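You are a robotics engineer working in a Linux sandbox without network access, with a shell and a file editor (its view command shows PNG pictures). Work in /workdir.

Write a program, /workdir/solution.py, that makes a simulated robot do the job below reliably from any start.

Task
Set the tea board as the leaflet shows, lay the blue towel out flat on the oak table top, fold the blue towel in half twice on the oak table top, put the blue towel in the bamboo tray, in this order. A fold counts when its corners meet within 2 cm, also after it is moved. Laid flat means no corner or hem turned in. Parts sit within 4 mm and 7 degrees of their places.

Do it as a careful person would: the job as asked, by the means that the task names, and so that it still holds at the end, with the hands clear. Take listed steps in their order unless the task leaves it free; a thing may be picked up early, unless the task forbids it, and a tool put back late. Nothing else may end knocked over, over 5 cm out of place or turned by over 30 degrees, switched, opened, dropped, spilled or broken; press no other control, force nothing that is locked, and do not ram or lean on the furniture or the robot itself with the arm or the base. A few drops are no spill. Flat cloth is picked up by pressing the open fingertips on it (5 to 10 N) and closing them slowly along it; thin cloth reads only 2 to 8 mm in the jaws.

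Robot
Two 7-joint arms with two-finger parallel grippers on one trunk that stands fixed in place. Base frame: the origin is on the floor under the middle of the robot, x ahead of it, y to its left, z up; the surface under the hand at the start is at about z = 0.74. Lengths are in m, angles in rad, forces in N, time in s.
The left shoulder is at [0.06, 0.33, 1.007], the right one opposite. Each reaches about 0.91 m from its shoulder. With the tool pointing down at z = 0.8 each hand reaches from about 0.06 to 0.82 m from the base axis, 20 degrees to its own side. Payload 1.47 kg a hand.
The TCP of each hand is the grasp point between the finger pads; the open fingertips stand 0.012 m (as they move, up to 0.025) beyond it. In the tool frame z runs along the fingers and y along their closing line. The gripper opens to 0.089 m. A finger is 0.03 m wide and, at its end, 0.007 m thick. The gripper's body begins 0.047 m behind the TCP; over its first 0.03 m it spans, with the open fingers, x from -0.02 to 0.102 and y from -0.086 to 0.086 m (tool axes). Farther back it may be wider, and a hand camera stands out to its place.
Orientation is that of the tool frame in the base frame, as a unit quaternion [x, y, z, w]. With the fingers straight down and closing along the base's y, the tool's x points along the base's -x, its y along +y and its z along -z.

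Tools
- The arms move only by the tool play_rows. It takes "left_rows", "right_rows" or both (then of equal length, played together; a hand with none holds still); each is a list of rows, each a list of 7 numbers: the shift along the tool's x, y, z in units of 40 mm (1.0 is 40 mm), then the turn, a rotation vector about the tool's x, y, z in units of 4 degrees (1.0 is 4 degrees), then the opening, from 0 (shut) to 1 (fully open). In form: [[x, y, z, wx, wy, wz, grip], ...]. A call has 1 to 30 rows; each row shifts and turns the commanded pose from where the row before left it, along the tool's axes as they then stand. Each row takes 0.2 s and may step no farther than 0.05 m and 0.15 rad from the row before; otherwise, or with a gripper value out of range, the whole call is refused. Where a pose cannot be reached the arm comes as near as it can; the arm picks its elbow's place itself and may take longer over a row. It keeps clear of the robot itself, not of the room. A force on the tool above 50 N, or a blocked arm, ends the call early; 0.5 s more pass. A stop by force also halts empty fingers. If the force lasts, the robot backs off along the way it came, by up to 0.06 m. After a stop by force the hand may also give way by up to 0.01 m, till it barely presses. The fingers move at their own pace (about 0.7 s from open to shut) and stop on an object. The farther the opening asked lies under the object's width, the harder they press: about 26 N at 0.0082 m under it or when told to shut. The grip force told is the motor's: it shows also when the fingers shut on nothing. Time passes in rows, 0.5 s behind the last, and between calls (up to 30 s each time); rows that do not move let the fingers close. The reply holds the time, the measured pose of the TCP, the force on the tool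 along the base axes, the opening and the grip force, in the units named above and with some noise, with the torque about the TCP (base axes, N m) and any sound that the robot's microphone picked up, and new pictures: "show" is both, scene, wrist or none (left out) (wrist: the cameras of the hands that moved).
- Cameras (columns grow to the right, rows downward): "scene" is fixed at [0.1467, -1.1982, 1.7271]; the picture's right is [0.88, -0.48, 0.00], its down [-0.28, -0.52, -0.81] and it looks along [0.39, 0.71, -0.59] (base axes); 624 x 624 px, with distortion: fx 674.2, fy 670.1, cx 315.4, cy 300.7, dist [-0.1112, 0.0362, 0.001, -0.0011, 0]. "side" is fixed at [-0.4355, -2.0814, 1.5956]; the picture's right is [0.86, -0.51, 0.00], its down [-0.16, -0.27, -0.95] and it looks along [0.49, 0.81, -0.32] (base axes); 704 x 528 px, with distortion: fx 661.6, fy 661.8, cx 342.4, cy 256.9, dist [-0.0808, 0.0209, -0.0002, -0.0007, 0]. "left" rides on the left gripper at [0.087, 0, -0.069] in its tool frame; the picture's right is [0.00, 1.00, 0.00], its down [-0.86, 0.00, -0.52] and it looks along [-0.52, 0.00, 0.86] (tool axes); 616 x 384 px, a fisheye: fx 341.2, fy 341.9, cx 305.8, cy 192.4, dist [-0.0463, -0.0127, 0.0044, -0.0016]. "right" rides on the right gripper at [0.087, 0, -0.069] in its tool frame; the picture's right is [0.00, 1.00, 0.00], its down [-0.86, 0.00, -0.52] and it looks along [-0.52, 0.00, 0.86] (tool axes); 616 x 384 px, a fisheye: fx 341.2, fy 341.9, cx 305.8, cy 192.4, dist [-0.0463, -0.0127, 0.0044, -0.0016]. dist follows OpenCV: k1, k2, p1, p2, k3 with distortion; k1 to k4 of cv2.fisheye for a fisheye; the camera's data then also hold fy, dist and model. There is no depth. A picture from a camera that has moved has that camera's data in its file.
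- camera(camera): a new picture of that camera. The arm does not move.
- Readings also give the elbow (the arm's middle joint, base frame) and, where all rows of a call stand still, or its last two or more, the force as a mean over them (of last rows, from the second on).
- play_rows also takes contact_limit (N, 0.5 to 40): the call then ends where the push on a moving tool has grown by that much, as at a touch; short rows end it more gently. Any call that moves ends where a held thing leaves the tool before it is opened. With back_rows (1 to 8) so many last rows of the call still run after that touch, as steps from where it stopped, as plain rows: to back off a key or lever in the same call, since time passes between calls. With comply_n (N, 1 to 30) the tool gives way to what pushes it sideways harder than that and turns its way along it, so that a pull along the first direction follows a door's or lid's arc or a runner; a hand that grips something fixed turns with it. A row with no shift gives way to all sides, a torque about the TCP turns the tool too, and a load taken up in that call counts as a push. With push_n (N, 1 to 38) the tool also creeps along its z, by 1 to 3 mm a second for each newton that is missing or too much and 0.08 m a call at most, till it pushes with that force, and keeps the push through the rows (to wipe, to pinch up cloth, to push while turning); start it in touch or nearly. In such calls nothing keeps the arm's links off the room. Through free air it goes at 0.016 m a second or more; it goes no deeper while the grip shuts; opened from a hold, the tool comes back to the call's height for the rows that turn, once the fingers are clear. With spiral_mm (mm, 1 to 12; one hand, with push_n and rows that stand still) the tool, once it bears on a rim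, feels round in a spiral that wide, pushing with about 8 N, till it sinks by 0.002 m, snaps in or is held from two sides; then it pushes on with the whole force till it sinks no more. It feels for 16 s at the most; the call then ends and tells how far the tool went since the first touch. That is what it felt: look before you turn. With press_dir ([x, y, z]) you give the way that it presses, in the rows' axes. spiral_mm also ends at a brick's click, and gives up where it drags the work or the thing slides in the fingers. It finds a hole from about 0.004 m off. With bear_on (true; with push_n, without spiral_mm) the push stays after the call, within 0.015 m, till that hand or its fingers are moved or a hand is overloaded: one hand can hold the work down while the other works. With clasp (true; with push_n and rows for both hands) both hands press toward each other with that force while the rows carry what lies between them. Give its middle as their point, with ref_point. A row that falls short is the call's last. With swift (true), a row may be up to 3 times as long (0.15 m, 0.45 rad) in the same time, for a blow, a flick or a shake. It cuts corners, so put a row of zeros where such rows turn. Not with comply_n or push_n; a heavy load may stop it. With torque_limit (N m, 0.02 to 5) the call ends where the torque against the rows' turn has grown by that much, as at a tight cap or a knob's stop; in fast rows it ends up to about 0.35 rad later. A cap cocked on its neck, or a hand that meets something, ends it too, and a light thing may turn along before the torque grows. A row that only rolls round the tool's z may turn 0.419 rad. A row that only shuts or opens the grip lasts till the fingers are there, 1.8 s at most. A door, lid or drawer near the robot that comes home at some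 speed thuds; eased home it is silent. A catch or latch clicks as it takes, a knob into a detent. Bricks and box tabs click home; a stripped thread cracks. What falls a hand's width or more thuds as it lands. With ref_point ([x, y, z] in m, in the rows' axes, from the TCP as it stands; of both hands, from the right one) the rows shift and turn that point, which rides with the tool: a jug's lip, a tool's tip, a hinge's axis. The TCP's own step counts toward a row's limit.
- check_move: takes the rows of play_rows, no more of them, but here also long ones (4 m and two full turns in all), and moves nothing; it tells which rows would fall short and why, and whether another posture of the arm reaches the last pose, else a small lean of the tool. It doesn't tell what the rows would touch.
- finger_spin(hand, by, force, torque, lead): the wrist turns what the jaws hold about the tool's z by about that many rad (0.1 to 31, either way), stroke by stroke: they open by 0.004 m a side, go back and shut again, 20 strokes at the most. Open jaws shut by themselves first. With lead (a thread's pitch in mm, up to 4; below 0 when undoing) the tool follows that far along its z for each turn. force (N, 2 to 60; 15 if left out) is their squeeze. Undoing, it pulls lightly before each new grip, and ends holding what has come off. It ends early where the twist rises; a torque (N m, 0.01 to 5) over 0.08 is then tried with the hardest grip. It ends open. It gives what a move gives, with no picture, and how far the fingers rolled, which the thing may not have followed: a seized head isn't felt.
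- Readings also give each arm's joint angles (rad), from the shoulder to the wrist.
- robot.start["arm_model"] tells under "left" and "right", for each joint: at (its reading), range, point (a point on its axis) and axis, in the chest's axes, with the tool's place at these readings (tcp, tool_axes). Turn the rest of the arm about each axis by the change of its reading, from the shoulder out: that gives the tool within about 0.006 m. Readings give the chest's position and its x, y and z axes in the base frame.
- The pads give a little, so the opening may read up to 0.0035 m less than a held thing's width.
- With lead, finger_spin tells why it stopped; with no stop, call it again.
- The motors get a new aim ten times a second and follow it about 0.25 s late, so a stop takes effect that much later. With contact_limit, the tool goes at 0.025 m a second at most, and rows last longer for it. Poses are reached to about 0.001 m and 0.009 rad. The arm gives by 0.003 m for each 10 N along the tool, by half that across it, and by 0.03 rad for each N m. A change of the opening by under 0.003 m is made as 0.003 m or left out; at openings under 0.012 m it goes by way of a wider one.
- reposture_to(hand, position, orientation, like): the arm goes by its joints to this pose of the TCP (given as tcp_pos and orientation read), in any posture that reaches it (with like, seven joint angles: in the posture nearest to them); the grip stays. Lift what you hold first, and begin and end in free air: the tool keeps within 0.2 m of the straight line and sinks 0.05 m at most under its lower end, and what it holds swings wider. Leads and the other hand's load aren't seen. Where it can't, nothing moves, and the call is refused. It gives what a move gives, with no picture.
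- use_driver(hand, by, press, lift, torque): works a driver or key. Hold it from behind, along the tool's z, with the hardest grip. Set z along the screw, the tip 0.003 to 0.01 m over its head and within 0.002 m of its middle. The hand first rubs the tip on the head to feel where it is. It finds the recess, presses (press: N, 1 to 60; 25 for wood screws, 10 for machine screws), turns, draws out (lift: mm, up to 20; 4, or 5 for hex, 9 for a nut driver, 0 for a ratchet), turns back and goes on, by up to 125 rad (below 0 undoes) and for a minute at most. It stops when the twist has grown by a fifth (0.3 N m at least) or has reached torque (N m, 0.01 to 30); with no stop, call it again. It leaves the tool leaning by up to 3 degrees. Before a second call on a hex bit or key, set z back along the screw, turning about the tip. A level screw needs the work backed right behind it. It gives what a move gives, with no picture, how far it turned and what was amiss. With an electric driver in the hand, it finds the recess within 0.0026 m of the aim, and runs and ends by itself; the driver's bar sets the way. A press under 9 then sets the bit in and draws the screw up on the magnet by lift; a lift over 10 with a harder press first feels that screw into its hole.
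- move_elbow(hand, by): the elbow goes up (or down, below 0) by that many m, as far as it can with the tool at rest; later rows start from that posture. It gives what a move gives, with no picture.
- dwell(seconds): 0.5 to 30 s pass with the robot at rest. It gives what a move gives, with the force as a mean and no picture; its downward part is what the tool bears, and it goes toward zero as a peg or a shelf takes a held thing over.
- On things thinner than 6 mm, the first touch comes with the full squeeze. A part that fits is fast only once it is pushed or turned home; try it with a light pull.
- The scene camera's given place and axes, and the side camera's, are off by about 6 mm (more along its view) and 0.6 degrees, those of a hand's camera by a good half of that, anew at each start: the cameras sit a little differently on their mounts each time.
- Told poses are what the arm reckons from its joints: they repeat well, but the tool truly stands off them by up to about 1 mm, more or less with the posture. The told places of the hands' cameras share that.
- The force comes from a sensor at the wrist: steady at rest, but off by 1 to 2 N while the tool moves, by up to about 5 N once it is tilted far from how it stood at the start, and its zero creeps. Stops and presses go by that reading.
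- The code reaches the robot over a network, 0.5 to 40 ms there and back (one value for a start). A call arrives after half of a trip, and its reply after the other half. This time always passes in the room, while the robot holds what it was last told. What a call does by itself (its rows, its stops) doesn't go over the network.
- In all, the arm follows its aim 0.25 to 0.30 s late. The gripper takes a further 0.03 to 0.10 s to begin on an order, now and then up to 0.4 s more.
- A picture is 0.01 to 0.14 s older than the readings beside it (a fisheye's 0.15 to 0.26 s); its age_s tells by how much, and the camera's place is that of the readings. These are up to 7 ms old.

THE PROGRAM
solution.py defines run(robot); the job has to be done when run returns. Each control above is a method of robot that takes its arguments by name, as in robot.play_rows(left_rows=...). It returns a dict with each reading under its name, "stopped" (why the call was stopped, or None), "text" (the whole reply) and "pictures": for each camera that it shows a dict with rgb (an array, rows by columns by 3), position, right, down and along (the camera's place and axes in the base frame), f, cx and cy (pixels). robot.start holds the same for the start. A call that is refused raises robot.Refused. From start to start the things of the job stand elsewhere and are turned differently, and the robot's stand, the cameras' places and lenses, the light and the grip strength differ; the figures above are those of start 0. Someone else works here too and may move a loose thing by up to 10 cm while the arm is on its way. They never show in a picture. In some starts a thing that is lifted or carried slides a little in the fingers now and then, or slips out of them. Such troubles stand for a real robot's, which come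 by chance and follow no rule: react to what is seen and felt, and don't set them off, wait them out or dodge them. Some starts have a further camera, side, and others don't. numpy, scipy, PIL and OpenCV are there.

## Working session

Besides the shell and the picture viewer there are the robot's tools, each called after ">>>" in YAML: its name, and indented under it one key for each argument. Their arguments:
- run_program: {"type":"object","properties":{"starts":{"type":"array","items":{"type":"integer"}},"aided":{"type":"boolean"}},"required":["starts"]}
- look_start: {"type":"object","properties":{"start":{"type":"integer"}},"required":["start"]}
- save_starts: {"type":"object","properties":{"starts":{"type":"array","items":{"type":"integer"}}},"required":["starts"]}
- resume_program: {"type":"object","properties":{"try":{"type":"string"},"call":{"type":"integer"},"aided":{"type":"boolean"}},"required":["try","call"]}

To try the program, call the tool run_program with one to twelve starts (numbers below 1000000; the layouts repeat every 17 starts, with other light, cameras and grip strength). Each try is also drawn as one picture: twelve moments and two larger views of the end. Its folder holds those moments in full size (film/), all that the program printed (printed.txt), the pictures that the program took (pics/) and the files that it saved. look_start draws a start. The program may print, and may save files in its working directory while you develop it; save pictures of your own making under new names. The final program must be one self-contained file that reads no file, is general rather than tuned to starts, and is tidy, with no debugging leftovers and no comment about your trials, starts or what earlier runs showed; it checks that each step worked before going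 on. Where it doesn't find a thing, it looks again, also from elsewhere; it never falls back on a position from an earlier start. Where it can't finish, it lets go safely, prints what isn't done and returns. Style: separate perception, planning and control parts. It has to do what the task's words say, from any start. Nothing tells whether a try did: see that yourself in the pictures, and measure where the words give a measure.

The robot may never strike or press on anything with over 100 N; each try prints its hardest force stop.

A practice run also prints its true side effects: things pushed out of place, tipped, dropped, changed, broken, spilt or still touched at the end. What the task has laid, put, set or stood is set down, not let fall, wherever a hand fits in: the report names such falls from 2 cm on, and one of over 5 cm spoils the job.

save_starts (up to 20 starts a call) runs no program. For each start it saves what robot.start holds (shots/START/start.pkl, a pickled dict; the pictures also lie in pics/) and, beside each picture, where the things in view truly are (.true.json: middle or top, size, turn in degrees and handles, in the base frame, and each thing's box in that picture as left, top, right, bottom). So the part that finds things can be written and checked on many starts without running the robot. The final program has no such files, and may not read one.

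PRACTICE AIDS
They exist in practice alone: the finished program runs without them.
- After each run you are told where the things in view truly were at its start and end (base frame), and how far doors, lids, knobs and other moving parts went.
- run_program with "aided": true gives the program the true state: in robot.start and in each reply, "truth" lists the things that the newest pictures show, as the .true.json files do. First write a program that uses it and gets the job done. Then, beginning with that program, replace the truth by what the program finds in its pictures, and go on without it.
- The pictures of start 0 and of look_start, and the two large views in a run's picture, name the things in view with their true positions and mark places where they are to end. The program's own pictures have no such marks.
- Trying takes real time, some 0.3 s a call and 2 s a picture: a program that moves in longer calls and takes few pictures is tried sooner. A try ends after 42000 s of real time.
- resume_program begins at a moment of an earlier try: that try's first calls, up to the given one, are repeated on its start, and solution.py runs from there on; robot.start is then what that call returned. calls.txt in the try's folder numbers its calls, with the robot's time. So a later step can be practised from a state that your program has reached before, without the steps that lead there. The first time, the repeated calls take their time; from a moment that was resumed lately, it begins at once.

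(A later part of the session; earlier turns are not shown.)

View /tmp/a.png

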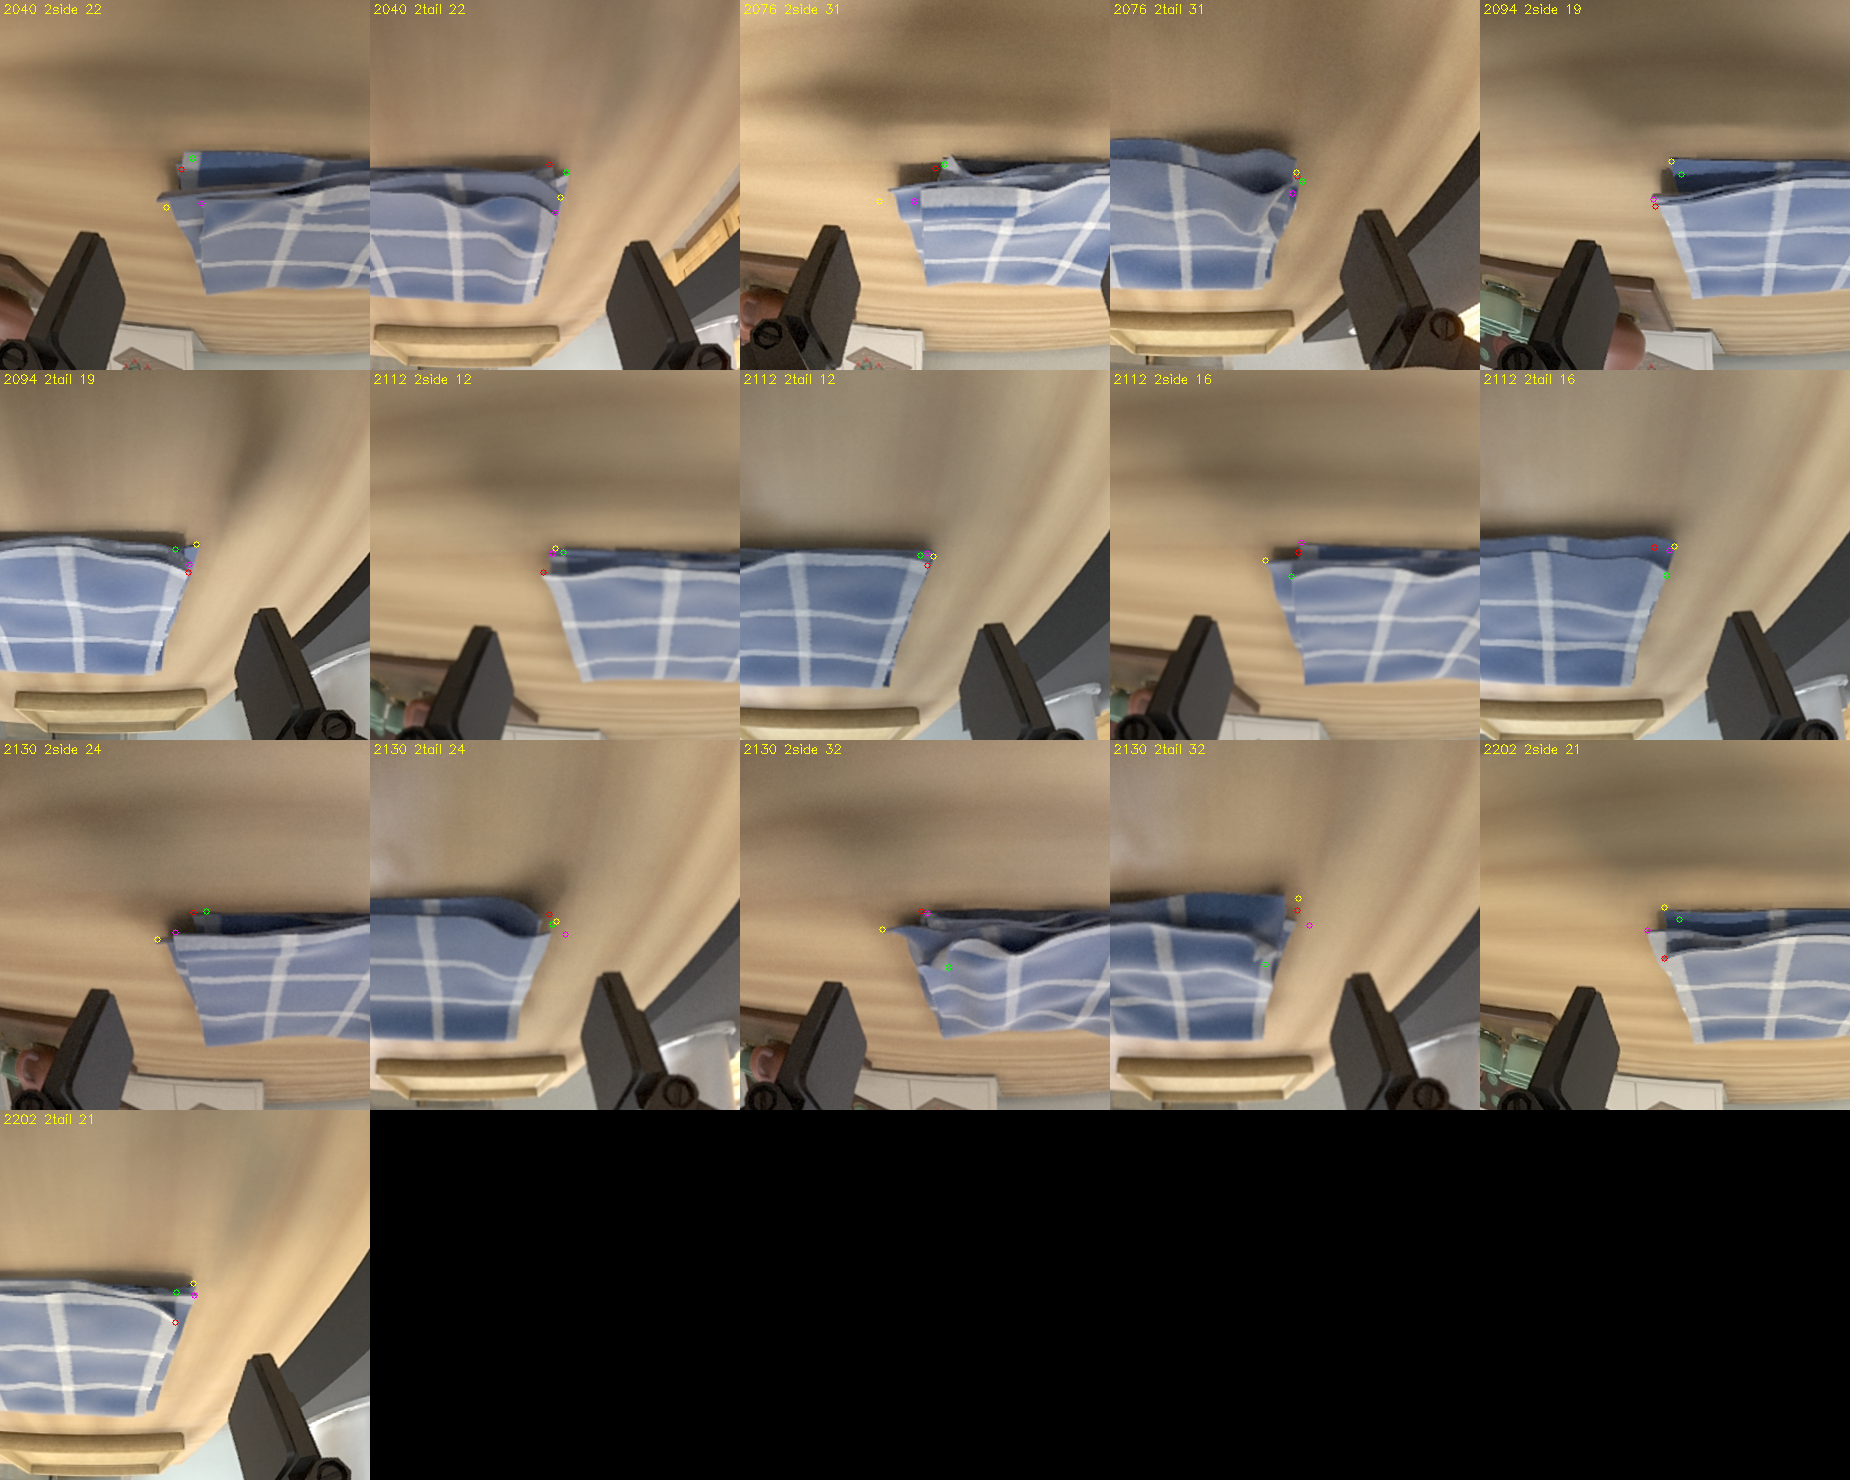

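```bash
cd /workdir; cat dev/f1.py; python3 dev/f1.py 038 039 045; cat dev/mock.py | head -120
```

```text
"""f1.py RUN.. : per first fold, each corner (x, height) at pinch, hang, lay, end"""
import sys, glob, numpy as np
def C(l): return np.array(eval(l[l.rindex('[['):])) * 1000 - [0, 0, 740]
for run in sys.argv[1:]:
    for r in sorted(glob.glob('/workdir/runs/%s_start*' % run)):
        S = {}; ops = []
        for l in open(r + '/log.txt'):
            w = l.split()
            if l.startswith('SPREAD') and '[[' in l: S = {'flat': C(l)}; ops = []
            if l.startswith('   SNAP 1') and '[[' in l:
                S[w[1][1:]] = C(l)
                if w[1] == '1pinch': ops = (ops + [float(w[3]) * 1000])[-2:]
            if l.startswith('FOLD1') and '[[' in l and 'lay_down' in S:
                e = C(l); f = S['flat']; o = np.argsort(e[:, 1])
                out = ''
                for name, pair in (('far', o[:2]), ('rim', o[2:])):
                    b, t = sorted(pair, key=lambda i: -f[i, 0])
                    out += ' | %s bot c%d z%2d top c%d z%2d d(%3d %3d) hang dz %3d' % (name, b, e[b, 2], t, e[t, 2], *(e[t, :2] - e[b, :2]), S['hang'][t, 2] - S['hang'][b, 2])
                print(r[-13:].split('/')[-1], '%-5s %5s' % (w[1], w[2]), 'op %s' % np.round(ops, 1), 'flatz', f[:, 2].astype(int), 'pinchz', S['pinch'][:, 2].astype(int), out)
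038_start1615 True    5.5 op [2.4 2.4] flatz [1 1 2 1] pinchz [1 1 1 1]  | far bot c2 z 5 top c1 z 6 d(  2   5) hang dz   4 | rim bot c3 z18 top c0 z19 d( -2   4) hang dz  -2
038_start1633 True   12.3 op [2.5 2.5] flatz [8 5 1 1] pinchz [8 5 1 1]  | far bot c1 z 1 top c2 z 3 d( -6  -5) hang dz   2 | rim bot c0 z15 top c3 z27 d(  2   2) hang dz   4
038_start1651 True   33.6 op [2.4 2.4] flatz [11  1  1  1] pinchz [9 1 1 1]  | far bot c1 z14 top c2 z 2 d( 27 -16) hang dz  37 | rim bot c0 z34 top c3 z27 d( -3 -12) hang dz  -1
038_start1669 True   14.5 op [2.9 2.4] flatz [17  1  1  1] pinchz [16  1  1  1]  | far bot c1 z 1 top c2 z 2 d( -2   1) hang dz   2 | rim bot c0 z13 top c3 z26 d( -4   5) hang dz   3
038_start1688 True   14.0 op [2.4 2.4] flatz [1 1 9 1] pinchz [1 1 7 1]  | far bot c1 z14 top c2 z21 d(-12   2) hang dz  -7 | rim bot c0 z18 top c3 z20 d(  0  -1) hang dz   7
038_start1707 False  24.8 op [2.3 2.3] flatz [ 2  2  1 12] pinchz [ 2  2  1 11]  | far bot c3 z 1 top c0 z 3 d(-18 -17) hang dz  -3 | rim bot c2 z28 top c1 z33 d(  2  -4) hang dz   3
038_start1725 False  31.6 op [11.2  2.4] flatz [6 1 1 1] pinchz [6 1 1 1]  | far bot c2 z 5 top c3 z 1 d(-29  12) hang dz -18 | rim bot c1 z27 top c0 z37 d(  2  13) hang dz   5
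038_start1744 True    4.7 op [2.3 2.3] flatz [1 1 1 1] pinchz [1 1 1 1]  | far bot c1 z 6 top c2 z 8 d(  0   0) hang dz   3 | rim bot c0 z 8 top c3 z11 d( -3  -2) hang dz   1
038_start1762 False  24.1 op [2.3 9.6] flatz [5 3 1 1] pinchz [1 3 1 1]  | far bot c0 z 9 top c1 z10 d( -2  17) hang dz   0 | rim bot c3 z37 top c2 z31 d( 17  16) hang dz  17
038_start1781 True   12.3 op [2.3 2.3] flatz [11  1  1  8] pinchz [9 1 1 8]  | far bot c1 z 4 top c2 z 2 d( -7  -4) hang dz  -1 | rim bot c0 z 9 top c3 z21 d( -2   2) hang dz  -2
038_start1781 True   36.0 op [2.3 2.3] flatz [10  1  1  1] pinchz [8 1 1 1]  | far bot c2 z 5 top c3 z 3 d( -6  -5) hang dz  -1 | rim bot c1 z23 top c0 z18 d(-35   7) hang dz -19
038_start1799 True   21.2 op [2.4 2.4] flatz [ 6 13  1  1] pinchz [ 4 13  1  1]  | far bot c0 z 1 top c1 z11 d( -5  18) hang dz   9 | rim bot c3 z27 top c2 z31 d(  3   3) hang dz   4
039_start1836 True   26.3 op [7.7 7.7] flatz [1 1 1 1] pinchz [1 1 1 1]  | far bot c0 z13 top c1 z 3 d( 23  -8) hang dz  30 | rim bot c3 z40 top c2 z33 d(-22  -4) hang dz  -8
039_start1836 True    5.8 op [2.4 2.4] flatz [18  1  1  1] pinchz [7 1 1 1]  | far bot c1 z 5 top c2 z 5 d( -4  -3) hang dz  -2 | rim bot c0 z19 top c3 z22 d(  4  -3) hang dz  10
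039_start1855 True    9.2 op [2.5 2.5] flatz [1 1 1 2] pinchz [1 1 1 2]  | far bot c1 z 5 top c2 z 6 d( -4  -3) hang dz   2 | rim bot c0 z27 top c3 z34 d(  6   0) hang dz   8
039_start1893 True    6.3 op [2.5 2.5] flatz [ 1 14  1  5] pinchz [ 1 13  1  5]  | far bot c1 z 1 top c2 z 1 d( -2  -6) hang dz   1 | rim bot c0 z36 top c3 z36 d( -2  -2) hang dz   1
039_start1893 True   36.7 op [3.1 2.5] flatz [4 9 1 3] pinchz [1 9 1 3]  | far bot c2 z 1 top c1 z10 d( -4   2) hang dz   4 | rim bot c3 z20 top c0 z34 d(-25  23) hang dz   0
039_start1912 True   12.2 op [7.9 2.4] flatz [1 1 1 1] pinchz [1 1 1 1]  | far bot c2 z 7 top c3 z 1 d( -8   7) hang dz   4 | rim bot c1 z31 top c0 z31 d(  3   9) hang dz   4
039_start1931 True    3.3 op [2.4 2.4] flatz [1 2 1 1] pinchz [1 1 1 1]  | far bot c1 z 2 top c2 z 3 d( -1  -3) hang dz   2 | rim bot c0 z28 top c3 z29 d( -1   1) hang dz   3
039_start1931 False  16.7 op [2.4 2.4] flatz [ 1 10  8 15] pinchz [ 1 10  7 16]  | far bot c0 z 3 top c3 z16 d( -3  10) hang dz   7 | rim bot c1 z33 top c2 z40 d( -1  -6) hang dz  -2
039_start1931 False   7.3 op [2.4 2.4] flatz [ 1 12  3  8] pinchz [ 1 11  2  8]  | far bot c0 z 2 top c3 z 8 d( -1  -4) hang dz   5 | rim bot c1 z34 top c2 z34 d(  2  -2) hang dz  -2
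039_start1950 True   12.4 op [2.4 2.4] flatz [ 5  4  1 10] pinchz [ 2  2  1 10]  | far bot c0 z 1 top c1 z 9 d( -9   3) hang dz  -3 | rim bot c3 z26 top c2 z34 d(  3   3) hang dz   4
039_start1950 True   18.4 op [2.4 2.4] flatz [ 2  1  1 18] pinchz [ 2  1  1 18]  | far bot c3 z 1 top c0 z18 d( -5   5) hang dz  -4 | rim bot c2 z41 top c1 z40 d(  4  -1) hang dz   4
039_start1969 True    7.2 op [2.4 2.4] flatz [3 2 1 1] pinchz [2 2 1 1]  | far bot c1 z 1 top c2 z 1 d( -6  -4) hang dz   1 | rim bot c0 z27 top c3 z29 d(  3   0) hang dz   5
039_start1969 True    5.9 op [2.4 2.4] flatz [3 1 1 1] pinchz [3 1 1 1]  | far bot c1 z 5 top c2 z 6 d( -5  -3) hang dz  -1 | rim bot c0 z29 top c3 z30 d(  5   0) hang dz   6
039_start1988 True   35.7 op [2.3 2.3] flatz [3 2 2 6] pinchz [3 2 2 6]  | far bot c2 z 1 top c1 z 2 d( -6 -11) hang dz  -2 | rim bot c3 z18 top c0 z27 d(-34  -6) hang dz -19
039_start1988 False  33.6 op [2.3 5.9] flatz [15  1  6  1] pinchz [9 1 6 1]  | far bot c1 z11 top c2 z11 d( -2  11) hang dz  -2 | rim bot c0 z24 top c3 z23 d( 30  15) hang dz  22
039_start2009 True   35.7 op [6.8 2.4] flatz [28 11 14 16] pinchz [28 11 15 17]  | far bot c2 z 1 top c1 z 9 d(-30   2) hang dz  -4 | rim bot c3 z21 top c0 z30 d(-34   6) hang dz  -7
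039_start2028 True   31.8 op [2.3 2.3] flatz [15  2 14  1] pinchz [14  2 14  1]  | far bot c1 z10 top c2 z19 d(  4  -5) hang dz   6 | rim bot c0 z22 top c3 z26 d(-31   6) hang dz   0
045_start2040 True   15.3 op [2.4 2.4] flatz [10  1  1 11] pinchz [ 8  1  1 12]  | far bot c0 z 1 top c1 z 1 d( -8  13) hang dz   5 | rim bot c3 z32 top c2 z35 d( -3   6) hang dz  -5
045_start2076 False  14.0 op [2.4 2.4] flatz [1 1 1 1] pinchz [1 1 1 1]  | far bot c0 z 2 top c1 z 3 d(  0   4) hang dz   5 | rim bot c3 z48 top c2 z50 d(-12   7) hang dz   1
045_start2076 True    7.7 op [2.4 2.4] flatz [1 2 1 1] pinchz [1 2 1 1]  | far bot c3 z 5 top c0 z 6 d( -3   7) hang dz  -2 | rim bot c2 z35 top c1 z36 d(  2  -1) hang dz   2
045_start2094 True    9.2 op [2.3 2.3] flatz [11  2  1  1] pinchz [10  2  1  1]  | far bot c1 z 2 top c2 z 1 d( -8  -3) hang dz   3 | rim bot c0 z21 top c3 z30 d( -2   0) hang dz   2
045_start2112 True   11.7 op [2.4 2.4] flatz [16  1  1  1] pinchz [12  1  1  1]  | far bot c1 z 2 top c2 z 4 d( -5  -1) hang dz   0 | rim bot c0 z21 top c3 z29 d( -5  -7) hang dz  -1
045_start2112 True    9.0 op [2.4 2.4] flatz [9 8 1 1] pinchz [9 8 1 1]  | far bot c0 z 1 top c3 z 1 d( -7   3) hang dz   1 | rim bot c1 z19 top c2 z25 d( -3   6) hang dz   4
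045_start2130 True    7.3 op [2.5 2.8] flatz [1 1 1 1] pinchz [1 1 1 1]  | far bot c0 z 1 top c1 z 1 d( -2   7) hang dz   7 | rim bot c3 z27 top c2 z29 d(  4   3) hang dz   5
045_start2130 True   29.4 op [2.5 2.5] flatz [ 4 17  4 16] pinchz [ 4 15  1 15]  | far bot c0 z 1 top c3 z16 d(  0   4) hang dz   5 | rim bot c1 z23 top c2 z46 d(-13  13) hang dz   4
045_start2148 True    8.6 op [2.3 2.3] flatz [11  1  3  1] pinchz [9 1 1 1]  | far bot c1 z 2 top c2 z 2 d( -7  -5) hang dz  -2 | rim bot c0 z18 top c3 z25 d(  0   0) hang dz   0
045_start2166 True    7.8 op [2.3 2.3] flatz [1 2 1 1] pinchz [4 1 1 1]  | far bot c3 z 1 top c0 z 7 d( -5   0) hang dz   2 | rim bot c2 z28 top c1 z33 d(  4  -4) hang dz   7
045_start2166 False   3.7 op [2.3 2.3] flatz [1 1 1 1] pinchz [1 1 1 1]  | far bot c3 z 1 top c0 z 3 d( -3  -1) hang dz  -4 | rim bot c2 z36 top c1 z36 d(  2  -2) hang dz   2
045_start2202 True   11.5 op [2.5 2.5] flatz [6 1 1 2] pinchz [6 1 1 1]  | far bot c1 z 6 top c2 z 4 d( -8  -8) hang dz   4 | rim bot c0 z20 top c3 z24 d( -7   4) hang dz  -3
045_start2202 True   16.0 op [2.5 2.5] flatz [8 1 1 4] pinchz [6 1 1 4]  | far bot c3 z 1 top c0 z17 d(  0   1) hang dz   3 | rim bot c2 z34 top c1 z30 d( -2  -8) hang dz  -3
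"""Kinematic stand-in for the robot with a drawn table; catches Python errors. usage: mock.py START [state]"""
import sys, os, pickle, json, shutil, numpy as np, cv2
from scipy.spatial.transform import Rotation
S = int(sys.argv[1]); d = f'/tmp/mock_start{S}'; shutil.rmtree(d, ignore_errors=True); os.makedirs(d + '/pics'); os.chdir(d)
G = {}; exec(compile(open('/workdir/solution.py').read(), 'solution.py', 'exec'), G)
sys.path.insert(0, '/workdir/dev')
import glob
truth = []
for f in glob.glob(f'/workdir/shots/{S}/pics/*.true.json'):
    for t in json.load(open(f))['things']:
        if not any(o['name'] == t['name'] and o.get('centre') == t.get('centre') for o in truth): truth.append(t)
tw = [t for t in truth if t['name'] == 'blue towel'][0]; cx, cy, _ = [t for t in truth if t['name'] == 'oak table top'][0]['top']
SHAPES = [[(0, .18), (-.1, -.05), (0, -.18), (.03, 0)], [(0, .18), (-.1, -.05), (0, -.18), (.1, -.05)], [(-.146, .146), (-.146, -.146), (.146, -.146), (.146, .146)]]
LAYS = []
_lay = G['ClothHands'].lay_down
def lay_down(self, lay, speed):
    assert len(LAYS) < 8
    LAYS.append(lay); return _lay(self, lay, speed)
G['ClothHands'].lay_down = lay_down
class R:
    class Refused(Exception): pass
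    def __init__(s):
        s.start = pickle.load(open(f'/workdir/shots/{S}/start.pkl', 'rb')); s.start['truth'] = truth; s.r = dict(s.start); s.n = 0; s.stage = -1; s.shut = False; s.next()
        s.r['stopped'] = None; s.r['text'] = ''
    def next(s):
        s.stage += 1 + (s.stage == 4); m = np.array([cx - .15, cy + .09])
        sq = np.array(SHAPES[2])
        if os.environ.get("STAGE") and s.stage == 0: s.stage = int(os.environ["STAGE"])
        if s.stage == 0: s.poly = m + np.array([(0, .12), (-.08, 0.04), (-.06, -.03), (0, -.08), (.06, -.03), (.08, .04)]); C = [m, m, m, s.poly[0]]
        elif s.stage == 1: s.poly = m + np.array([(0.0, .18), (-.1, -.08), (0, -.18), (.1, -.08)]) @ np.array([[.8, -.6], [.6, .8]]); C = [m, s.poly[2], m, s.poly[0]]
        elif s.stage == 2: s.poly = m + sq * [0.7, 1]; C = [s.poly[0], s.poly[1], m, m]
        elif s.stage == 3: s.poly = (LAYS[-1].middle + G['turned'](sq, LAYS[-1].way)) if LAYS else m + sq; C = s.poly
        elif s.stage == 4: s.poly = LAYS[-1].middle + G['turned'](sq * [.5, 1], LAYS[-1].way); C = s.poly[[0, 1, 1, 0]]
        elif s.stage == 6: s.poly = LAYS[-1].middle + G['turned'](sq * .5 + [0, -.074], LAYS[-1].way); C = s.poly[[1] * 4]
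        else: s.poly = np.array([cx - .185, cy + .35]) + sq * .5; C = s.poly[[1] * 4]
        tw['own_corners'] = [[*p, 0.741] for p in np.array(C).tolist()]; tw['lies_open'] = 1.0 if s.stage == 3 else 0.5
    def play_rows(s, left_rows=None, right_rows=None, **k):
        s.r = dict(s.r)
        assert not (left_rows and right_rows) or len(left_rows) == len(right_rows)
        was = s.shut
        for h, rows in (('left', left_rows), ('right', right_rows)):
            if not rows: continue
            assert 1 <= len(rows) <= 30
            p = np.array(s.r[h + '_tcp_pos']); M = Rotation.from_quat(s.r[h + '_orientation'])
            for r in rows:
                assert np.linalg.norm(r[:3]) * .04 <= .0501 and np.radians(np.linalg.norm(r[3:6]) * 4) <= .1501 and 0 <= r[6] <= 1, r
                p = p + M.apply(np.array(r[:3]) * .04); M = M * Rotation.from_rotvec(np.radians(np.array(r[3:6]) * 4))
                assert p[2] > 0.745, p
            s.r[h + '_tcp_pos'] = np.round(p, 4).tolist(); s.r[h + '_orientation'] = M.as_quat().tolist(); s.r[h + '_opening'] = max(0.0035, rows[-1][6] * .089); s.r[h + '_elbow'] = (G['SHOULDER'][h] + [0, 0, .3]).tolist()
            s.shut = rows[-1][6] == 0 and (s.shut or ('push_n' in k and rows[0][6] > 0) or (s.stage >= 4 and rows[0][6] > 0.3))
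            st = G['arm_stretch'](h, G['Pose'].from_axes(p, M.as_matrix(), 0))
            if st > 0.64: print('STRETCH', h, p, st)
        if was and not s.shut and (LAYS or s.stage != 3): s.next()
        s.r['time'] += 0.5 + 0.2 * len(left_rows or right_rows)
        return s.r
    def reposture_to(s, hand, position, orientation, like=None):
        s.r = dict(s.r); s.r[hand + '_tcp_pos'] = position; s.r[hand + '_orientation'] = orientation; return s.r
    def move_elbow(s, **k): return s.r
    def dwell(s, **k): return s.r
    def check_move(s, **k): return {'text': 'every row is in reach'}
    def camera(s, camera):
        pic = dict(s.start['pictures'][camera]); pic['rgb'] = np.full((384, 616, 3), (180, 140, 90), np.uint8)
        v = G['View'](pic, G['Pose'].from_axes(s.r[camera + '_tcp_pos'], Rotation.from_quat(s.r[camera + '_orientation']).as_matrix(), 0), 0.089, np.zeros(6))
        pts = np.vstack([np.linspace(a, b, 20) for a, b in zip(s.poly, np.roll(s.poly, -1, 0))])
        cv2.fillPoly(pic['rgb'], [np.round(v.project(G['at'](pts, .742))).astype(np.int32)], (50, 75, 130))
        s.n += 1; cv2.imwrite('pics/%03d_%s.png' % (s.n, camera), pic['rgb'][..., ::-1])
        return {'pictures': {camera: pic}, 'truth': truth}
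def mock_tea(tea):
    b = [t for t in truth if t['name'] == 'tea board'][0]
    tea.board = B = G['Board'](G['at'](b['centre'][:2], 0.74), np.radians(b['yaw']))
    tea.placed = [G['Thing'](G['POT'], B.point(G['POT_SEAT']), 1, B.yaw + np.pi / 2)] + [G['Thing'](G['CUP'], B.point(c)) for c in G['CUP_SEATS']]
    M = G['MAP_GRID']; tea.station.table.top = (abs(M[..., 0] - cx) < .32) & (abs(M[..., 1] - cy) < .505)
    T = tea.station.table; T.add = lambda *a: None; T.top &= ~((M[..., 0] > cx + .12) & (M[..., 1] < cy)); T.seen[:] = True; T.oak, T.other = T.top * 1.0, ~T.top * 1.0
G['MOCK_TEA'] = mock_tea
G['find_tray'] = lambda *a: G['Tray'](np.array([cx - .185, cy + .35]), 0.0, 1.0)
G['fit_tray'] = lambda *a: G['Tray'](np.array([cx - .185, cy + .35]), 0.0, 1.0)
G['run'](R()); print(''.join(l[:170].split('open 0.')[0].split('open 1.')[0].rstrip() + '\n' for l in open('log.txt') if len(sys.argv) < 3 or l.startswith(('Trace', '  File', 'FOLD', 'STOW')) or 'Error' in l or (' hang' in l and 'lay' in l)))
```

```bash
cd /workdir; cat parts/24_table_sight.py parts/25_tray_sight.py parts/20_view.py; sed -n 75,168p parts/40_plan.py; cat build.sh
```

```text
# ---------------------------------------------------------------- perception: the table

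MAP_LOW, MAP_HIGH, MAP_STEP = (0.1, -0.8), (1.05, 0.8), 0.005
MAP_GRID = plane_grid(MAP_LOW, MAP_HIGH, MAP_STEP)


def map_cells(points):
    cells = np.round((np.asarray(points)[..., :2] - MAP_LOW) / MAP_STEP).astype(int)
    return tuple(np.moveaxis(np.clip(cells, 0, np.array(MAP_GRID.shape[:2]) - 1), -1, 0))


def biggest_patch(mask):
    labels, count = ndimage.label(mask)
    return labels == 1 + np.argmax(np.bincount(labels.ravel())[1:]) if count else mask


class TableMap:
    """Where bare table top has been seen, and where something else."""

    def __init__(self):
        self.top = np.zeros(MAP_GRID.shape[:2], bool)
        self.seen = np.zeros_like(self.top)
        self.oak, self.other = np.zeros(self.top.shape), np.zeros(self.top.shape)

    def add(self, view, z):
        tones, seen = view.sample(at(MAP_GRID, z))
        seen &= np.linalg.norm(MAP_GRID - view.place[:2], axis=-1) < 1.3 * (view.place[2] - z)
        oak = biggest_patch(ndimage.binary_opening((is_oak(tones) > 0.5) & seen, np.ones((3, 3))))
        self.top |= oak
        self.seen |= seen
        self.oak += oak
        self.other += seen & ~oak & (is_blue(tones) < 0.5)

    def add_under(self, points):
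        """Counts in the table under something that stands on it."""
        covered = np.zeros_like(self.top)
        covered[map_cells(points)] = True
        self.top |= ndimage.binary_dilation(covered, np.ones((5, 5)))

    def inland(self):
        """How far each place lies inside the table's near edge and its two ends. The floor can
        look like oak in one picture, but it does not end along a straight line in all of them."""
        share = (self.oak + 1e-3) / (self.oak + self.other + 2e-3)
        drops = -np.dstack([ndimage.gaussian_filter(share, 1.5, order=order) for order in ((1, 0), (0, 1))])
        known = ndimage.binary_erosion(self.seen, np.ones((7, 7)))
        places = MAP_GRID - MAP_GRID[self.oak > self.other].mean(0)

        def edge(out, among):
            offsets = np.round(places[among] @ out / MAP_STEP).astype(int).clip(0)
            steps = np.bincount(offsets, drops[among] @ out * (offsets > 0), 1)
            return steps.max(), out, np.argmax(steps) * MAP_STEP - places @ out

        _, out, inside = max((edge(heading(angle), known) for angle in np.radians(np.arange(160, 200.1, 0.5))),
                             key=lambda found: found[0])
        ends = [edge(side * left_of(out), known & (abs(inside - 0.1) < 0.1)) for side in (-1, 1)]
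        return np.min([inside] + [distance for strength, _, distance in ends if strength > 3], axis=0)

    def surface(self):
        """The table top with the gaps closed that things on it leave."""
        padded = np.pad(biggest_patch(self.top), 12)
        closed = ndimage.binary_closing(padded, np.ones((21, 21)))
        return ndimage.binary_fill_holes(closed)[12:-12, 12:-12]

    def backdrop(self, z):
        """Points of what leans at the far side of the table: the leaflet, or the wall."""
        surface, points = self.surface(), []
        rises = np.arange(0.0, 0.28, 0.015)
        for j in range(0, surface.shape[1], 2):
            on = np.flatnonzero(surface[:, j])
            if len(on) < 30:
                continue
            ends = np.flatnonzero(~surface[:, j] & self.seen[:, j] & (np.arange(len(surface)) > on[29]))
            if len(ends):
                points.append(at(MAP_GRID[ends[0], j] + rises[:, None] * [0.48, 0.0], z + rises))
        return np.vstack(points) if points else np.zeros((0, 3))


def towel_points(views, z):
    """Points over the towel, as high as a crumpled one may stand."""
    blue, bare = np.zeros(MAP_GRID.shape[:2], bool), np.zeros(MAP_GRID.shape[:2], bool)
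    for view in views:
        tones, seen = view.sample(at(MAP_GRID, z + 0.01))
        blue |= seen & (is_blue(tones) > 0.5)
        bare |= seen & (is_oak(tones) > 0.5)
    cloth = ndimage.binary_closing(blue & ~bare, np.ones((3, 3)))
    cloth = biggest_patch(ndimage.binary_opening(cloth, np.ones((3, 3))))
    heights = np.minimum(0.06, 0.01 + 2.0 * MAP_STEP * ndimage.distance_transform_edt(cloth))
    return at(MAP_GRID[cloth], z + heights[cloth])


# ---------------------------------------------------------------- perception: the tray

TRAY_HALF, TRAY_RIM, TRAY_FLOOR = 0.1, 0.022, 0.005


@dataclass
class Tray:
    middle: np.ndarray
    yaw: float
    quality: float = 0.0

    def rim(self, count=30):
        """Points along the middle of the rim, and the ways out from them."""
        outs = np.repeat(turned(spokes(4), self.yaw), count, axis=0)
        along = np.tile(np.linspace(-1, 1, count), 4)[:, None] * turned(outs, math.pi / 2)
        return self.middle + TRAY_HALF * (outs + along), outs

    def beyond(self, points):
        """How far points lie outside the rim; negative inside."""
        return np.max(abs(turned(np.asarray(points)[..., :2] - self.middle, -self.yaw)), -1) - TRAY_HALF


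def rim_contrast(view, points, outs, z):
    """How much lighter wood is at points than beside them, where a wall would face the camera."""
    toward = np.sign(np.sum((view.place[:2] - points) * outs, -1, keepdims=True))
    (top, seen), (wall, seen_too) = (view.sample(at(points + toward * outs * by, z + TRAY_RIM)) for by in (0.0, 0.0055))
    wooden = (np.minimum(top[..., 2], wall[..., 2]) > -0.14) & (np.maximum(top[..., 1], wall[..., 1]) < 0.11)
    usable = seen & seen_too & (np.minimum(top[..., 2], wall[..., 2]) > -0.3)
    return np.tanh((top[..., 0] - wall[..., 0]) / 0.15) * (wooden & usable), usable


def fit_tray(view, tray, z, least=30):
    """Measures a tray near where it was; its quality is the share of the rim in view that fits."""
    def contrast(values):
        return rim_contrast(view, *Tray(values[:2], values[2]).rim(), z)

    guess = np.array([*tray.middle, tray.yaw])
    values = optimize.minimize(lambda v: 50 * norm((v - guess) * [1, 1, 0.1]) - contrast(v)[0].sum(), guess, method="Nelder-Mead",
                               options={"initial_simplex": guess + np.vstack([np.zeros(3), np.diag([0.003, 0.003, 0.02])]),
                                        "xatol": 2e-4, "fatol": 0.05}).x
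    found, usable = contrast(values)
    return Tray(values[:2], values[2], float(np.sum(found > 0.25) / max(usable.sum(), least)))


def find_tray(view, z):
    """The tray, if most of it is in the picture."""
    step = 0.003
    grid = plane_grid(view.place[:2] - 0.55, view.place[:2] + 0.55, step)
    patch = plane_grid((-0.141, -0.141), (0.142, 0.142), step)
    candidates = []
    for yaw in np.radians(np.arange(-45, 45, 3.75)):
        score = 0.0
        for out in turned(np.eye(2), yaw):
            lines = (abs(abs(patch @ out) - TRAY_HALF) < 0.6 * step) & (abs(patch @ left_of(out)) < TRAY_HALF)
            contrast = rim_contrast(view, grid, out, z)[0].astype(np.float32)
            score = score + cv2.filter2D(contrast, -1, (lines / lines.sum()).astype(np.float32), borderType=cv2.BORDER_CONSTANT)
        i, j = np.unravel_index(np.argmax(score), score.shape)
        candidates.append(Tray(grid[i, j], yaw, score[i, j] / 2))
    best = fit_tray(view, max(candidates, key=lambda tray: tray.quality), z, 85)
    return best if best.quality > 0.75 else None

# ---------------------------------------------------------------- perception: pictures

class View:
    """One picture of a hand camera, with its lens model and colours relative to the oak."""

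    def __init__(self, picture, pose, opening, mount):
        self.told_axes, self.told_place = CAMERA_AXES @ pose.axes.T, pose.p + pose.axes @ CAMERA_IN_TOOL
        self.focal = np.array([picture["f"], picture.get("fy", picture["f"])])
        self.middle = np.array([picture["cx"], picture["cy"]])
        self.lens = np.array(picture["dist"], float)
        self.remount(mount)
        self.rgb = np.asarray(picture["rgb"], np.float32)
        self.clear = self._clear_of_fingers(opening)
        logs = np.log(cv2.GaussianBlur(self.rgb, (0, 0), 0.6) + 6)
        tones = np.dstack([logs[..., 1], logs[..., 0] - logs[..., 1], logs[..., 1] - logs[..., 2]])
        self.tones = (tones - self._oak_tone(tones)).astype(np.float32)

    def remount(self, mount):
        """Corrects the told place by a shift and a turn along the camera's own axes."""
        self.place = self.told_place + mount[:3] @ self.told_axes
        self.axes = Rotation.from_rotvec(mount[3:]).as_matrix() @ self.told_axes

    def project(self, points):
        return self._through_lens((np.asarray(points, float) - self.place) @ self.axes.T)

    def sample(self, points, image=None):
        """The tones (lightness, red over green, green over blue) at points, and which are in view."""
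        pixels = self.project(points).astype(np.float32)
        shape = pixels.shape[:-1]
        grid = pixels.reshape(-1, shape[-1] if shape else 1, 2)
        image = self.tones if image is None else image
        values = cv2.remap(image, grid, None, cv2.INTER_LINEAR, borderMode=cv2.BORDER_REPLICATE)
        seen = cv2.remap(self.clear, grid, None, cv2.INTER_NEAREST)
        return values.reshape(shape + image.shape[2:]), seen.reshape(shape) > 0

    def slide_to(self, points, z):
        """Moves points along their lines of sight to the height z."""
        rays = np.asarray(points, float) - self.place
        return self.place + rays * ((z - self.place[2]) / rays[..., 2])[..., None]

    def _through_lens(self, q):
        r = np.maximum(np.hypot(q[..., 0], q[..., 1]), 1e-9)
        angle = np.minimum(np.arctan2(r, q[..., 2]), 1.4)
        bent = angle * np.polyval([*self.lens[3::-1], 1.0], angle * angle)
        return q[..., :2] * (bent / r)[..., None] * self.focal + self.middle

    def _clear_of_fingers(self, opening):
        height, width = self.rgb.shape[:2]
        clear = np.zeros((height, width), np.uint8)
        clear[2:-2, 2:-2] = 1
        rows, columns = np.mgrid[:height, :width]
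        clear[np.hypot(columns - self.middle[0], rows - self.middle[1]) > 335] = 0
        tip = finger_reach(opening)
        for side in (-1, 1):
            for thick, low, high in ((0.009, tip + 0.002, tip - 0.03), (0.013, tip - 0.012, tip - 0.04),
                                     (0.03, tip - 0.032, tip - 0.07)):
                corners = np.array(list(itertools.product(
                    (-0.017, 0.018), side * (opening / 2 + np.array([-0.002, thick])), (low, high))))
                pixels = self._through_lens((corners - CAMERA_IN_TOOL) @ CAMERA_AXES.T)
                cv2.fillConvexPoly(clear, cv2.convexHull(np.round(pixels).astype(np.int32)), 0)
        return clear

    def _oak_tone(self, tones):
        """The commonest strongly yellow-brown tone of the picture."""
        usable = tones[self.clear > 0][::7]
        warm = usable[(usable[:, 1] + usable[:, 2] > 0.3) & (usable[:, 2] > 0.5 * usable[:, 1])
                      & (usable[:, 1] > 0)]
        warm = warm if len(warm) > 100 else usable
        warm = warm[warm[:, 0] >= np.percentile(warm[:, 0], 30)]
        return np.median(warm[warm[:, 2] >= np.percentile(warm[:, 2], 30)], axis=0)

    along = pose.axes[:, 2]
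    flange = pose.p - 0.247 * along - SHOULDER[hand]
    return norm(flange - 0.076 * unit(flange - (flange @ along) * along))


def within_reach(hand, pose):
    """The pose, drawn in toward the shoulder if the arm would be too straight there."""
    for _ in range(3):
        pose = pose.shifted(at(unit(SHOULDER[hand][:2] - pose.p[:2]), 0.0) * max(0.0, arm_stretch(hand, pose) - FULL_STRETCH))
    return pose


def looking_at(target, distance, yaw, tilt=CAMERA_TILT):
    """The pose from which the camera has the target in its middle; with the full tilt, from above."""
    pose = Pose(np.zeros(3), yaw, -heading(yaw) * tilt)
    return replace(pose, p=target - pose.axes @ (distance * CAMERA_AXES[2] + CAMERA_IN_TOOL))


# ---------------------------------------------------------------- planning: moving a part

def approach_opening(kind):
    return min(MAX_OPENING, kind.grip_width + (0.02 if kind is LID else 0.012))


def holding(kind, foot, yaw):
    return Pose(foot + UP * (kind.grip_height + finger_reach(kind.grip_width)), yaw)


def plan_grip(hand, thing, seat, spout, clutter, yaw_now):
    """The yaws at which to take a part and to set it on its seat."""
    kind, opening = thing.kind, approach_opening(thing.kind)

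    def options(foot, yaws):
        low, high = yaw_range(hand, foot)
        return [(yaw, min(0.012, hand_room(holding(kind, foot, yaw), opening, clutter)))
                for yaw in yaws if low <= yaw <= high]

    if kind is POT:
        askew = np.radians([0, -12, 12, -24, 24, -36, 36])
        yaws = (np.arange(-3, 4)[:, None] * math.pi + askew).ravel()
        pairs = [(a, b) for a in options(thing.foot, wrap(thing.spout) + yaws) for b in options(seat, wrap(spout) + yaws)
                 if abs(wrap((b[0] - a[0]) - (spout - thing.spout))) < 0.01]
    else:
        yaws = np.radians(np.arange(-400, 401, 10))
        pairs = itertools.product(options(thing.foot, yaws), options(seat, yaws))

    def merit(pair):
        (take, room), (put, room_after) = pair
        askew = abs(wrap(take - thing.spout, math.pi)) if kind is POT else 0.0
        return (2000 * min(room, room_after) + 500 * (room + room_after) - 20 * askew
                - abs(put - take) - 0.7 * abs(take - yaw_now))

    (take, _), (put, _) = max(pairs, key=merit)
    return take, put


def plan_carry(start, end, radius, clutter, surface):
    """A way for a part's foot that keeps low, over the table and round things rather than over them,
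    but leaves room for the part to slide a little in the fingers."""
    def height(a, b):
        span = b[:2] - a[:2]
        share = np.clip((clutter[:, :2] - a[:2]) @ span / max(span @ span, 1e-9), 0, 1)
        near = np.linalg.norm(clutter[:, :2] - a[:2] - share[:, None] * span, axis=1) < radius
        return max(start[2], clutter[near, 2].max(initial=0.0)) + 0.022

    def cost(way):
        legs = list(zip(way, way[1:]))
        return sum(norm(b[:2] - a[:2]) * (0.001 + height(a, b) - start[2]) for a, b in legs) + 0.0005 * len(legs)

    inland = ndimage.binary_erosion(surface, np.ones((17, 17)))[::5, ::5]
    stops = MAP_GRID[::5, ::5][inland]
    detour = np.linalg.norm(stops - start[:2], axis=1) + np.linalg.norm(stops - end[:2], axis=1)
    stops = stops[detour < norm(end[:2] - start[:2]) + 0.2]
    way = min([[start, end]] + [[start, at(stop, 0.0), end] for stop in stops], key=cost)
    heights = [height(a, b) for a, b in zip(way, way[1:])]
    heights[-1] = max(heights[-1], end[2])
    points = []
    for a, b, z in zip(way, way[1:], heights):
        points += [at(a, z), at(b, z)]
    return points


def keep_clear(poses, opening, clutter):
    """Raises the level legs of a way until the hand has room all along them."""
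    for i, (a, b) in enumerate(zip(poses, poses[1:])):
        if norm((b.p - a.p)[:2]) < 0.01:
            continue
        for _ in range(8):
            if all(hand_room(a.toward(b, t), opening, clutter) > 0.004 for t in np.linspace(0, 1, 16)):
                break
            a, b = a.shifted(0.01 * UP), b.shifted(0.01 * UP)
        poses[i], poses[i + 1] = a, b
    return poses

#!/bin/bash
# usage: build.sh dev/expN.py
cd /workdir && cat parts/*.py dev/wrap.py "$@" > solution.py && python3 -c "import ast;ast.parse(open('solution.py').read())" && wc -l solution.py
```

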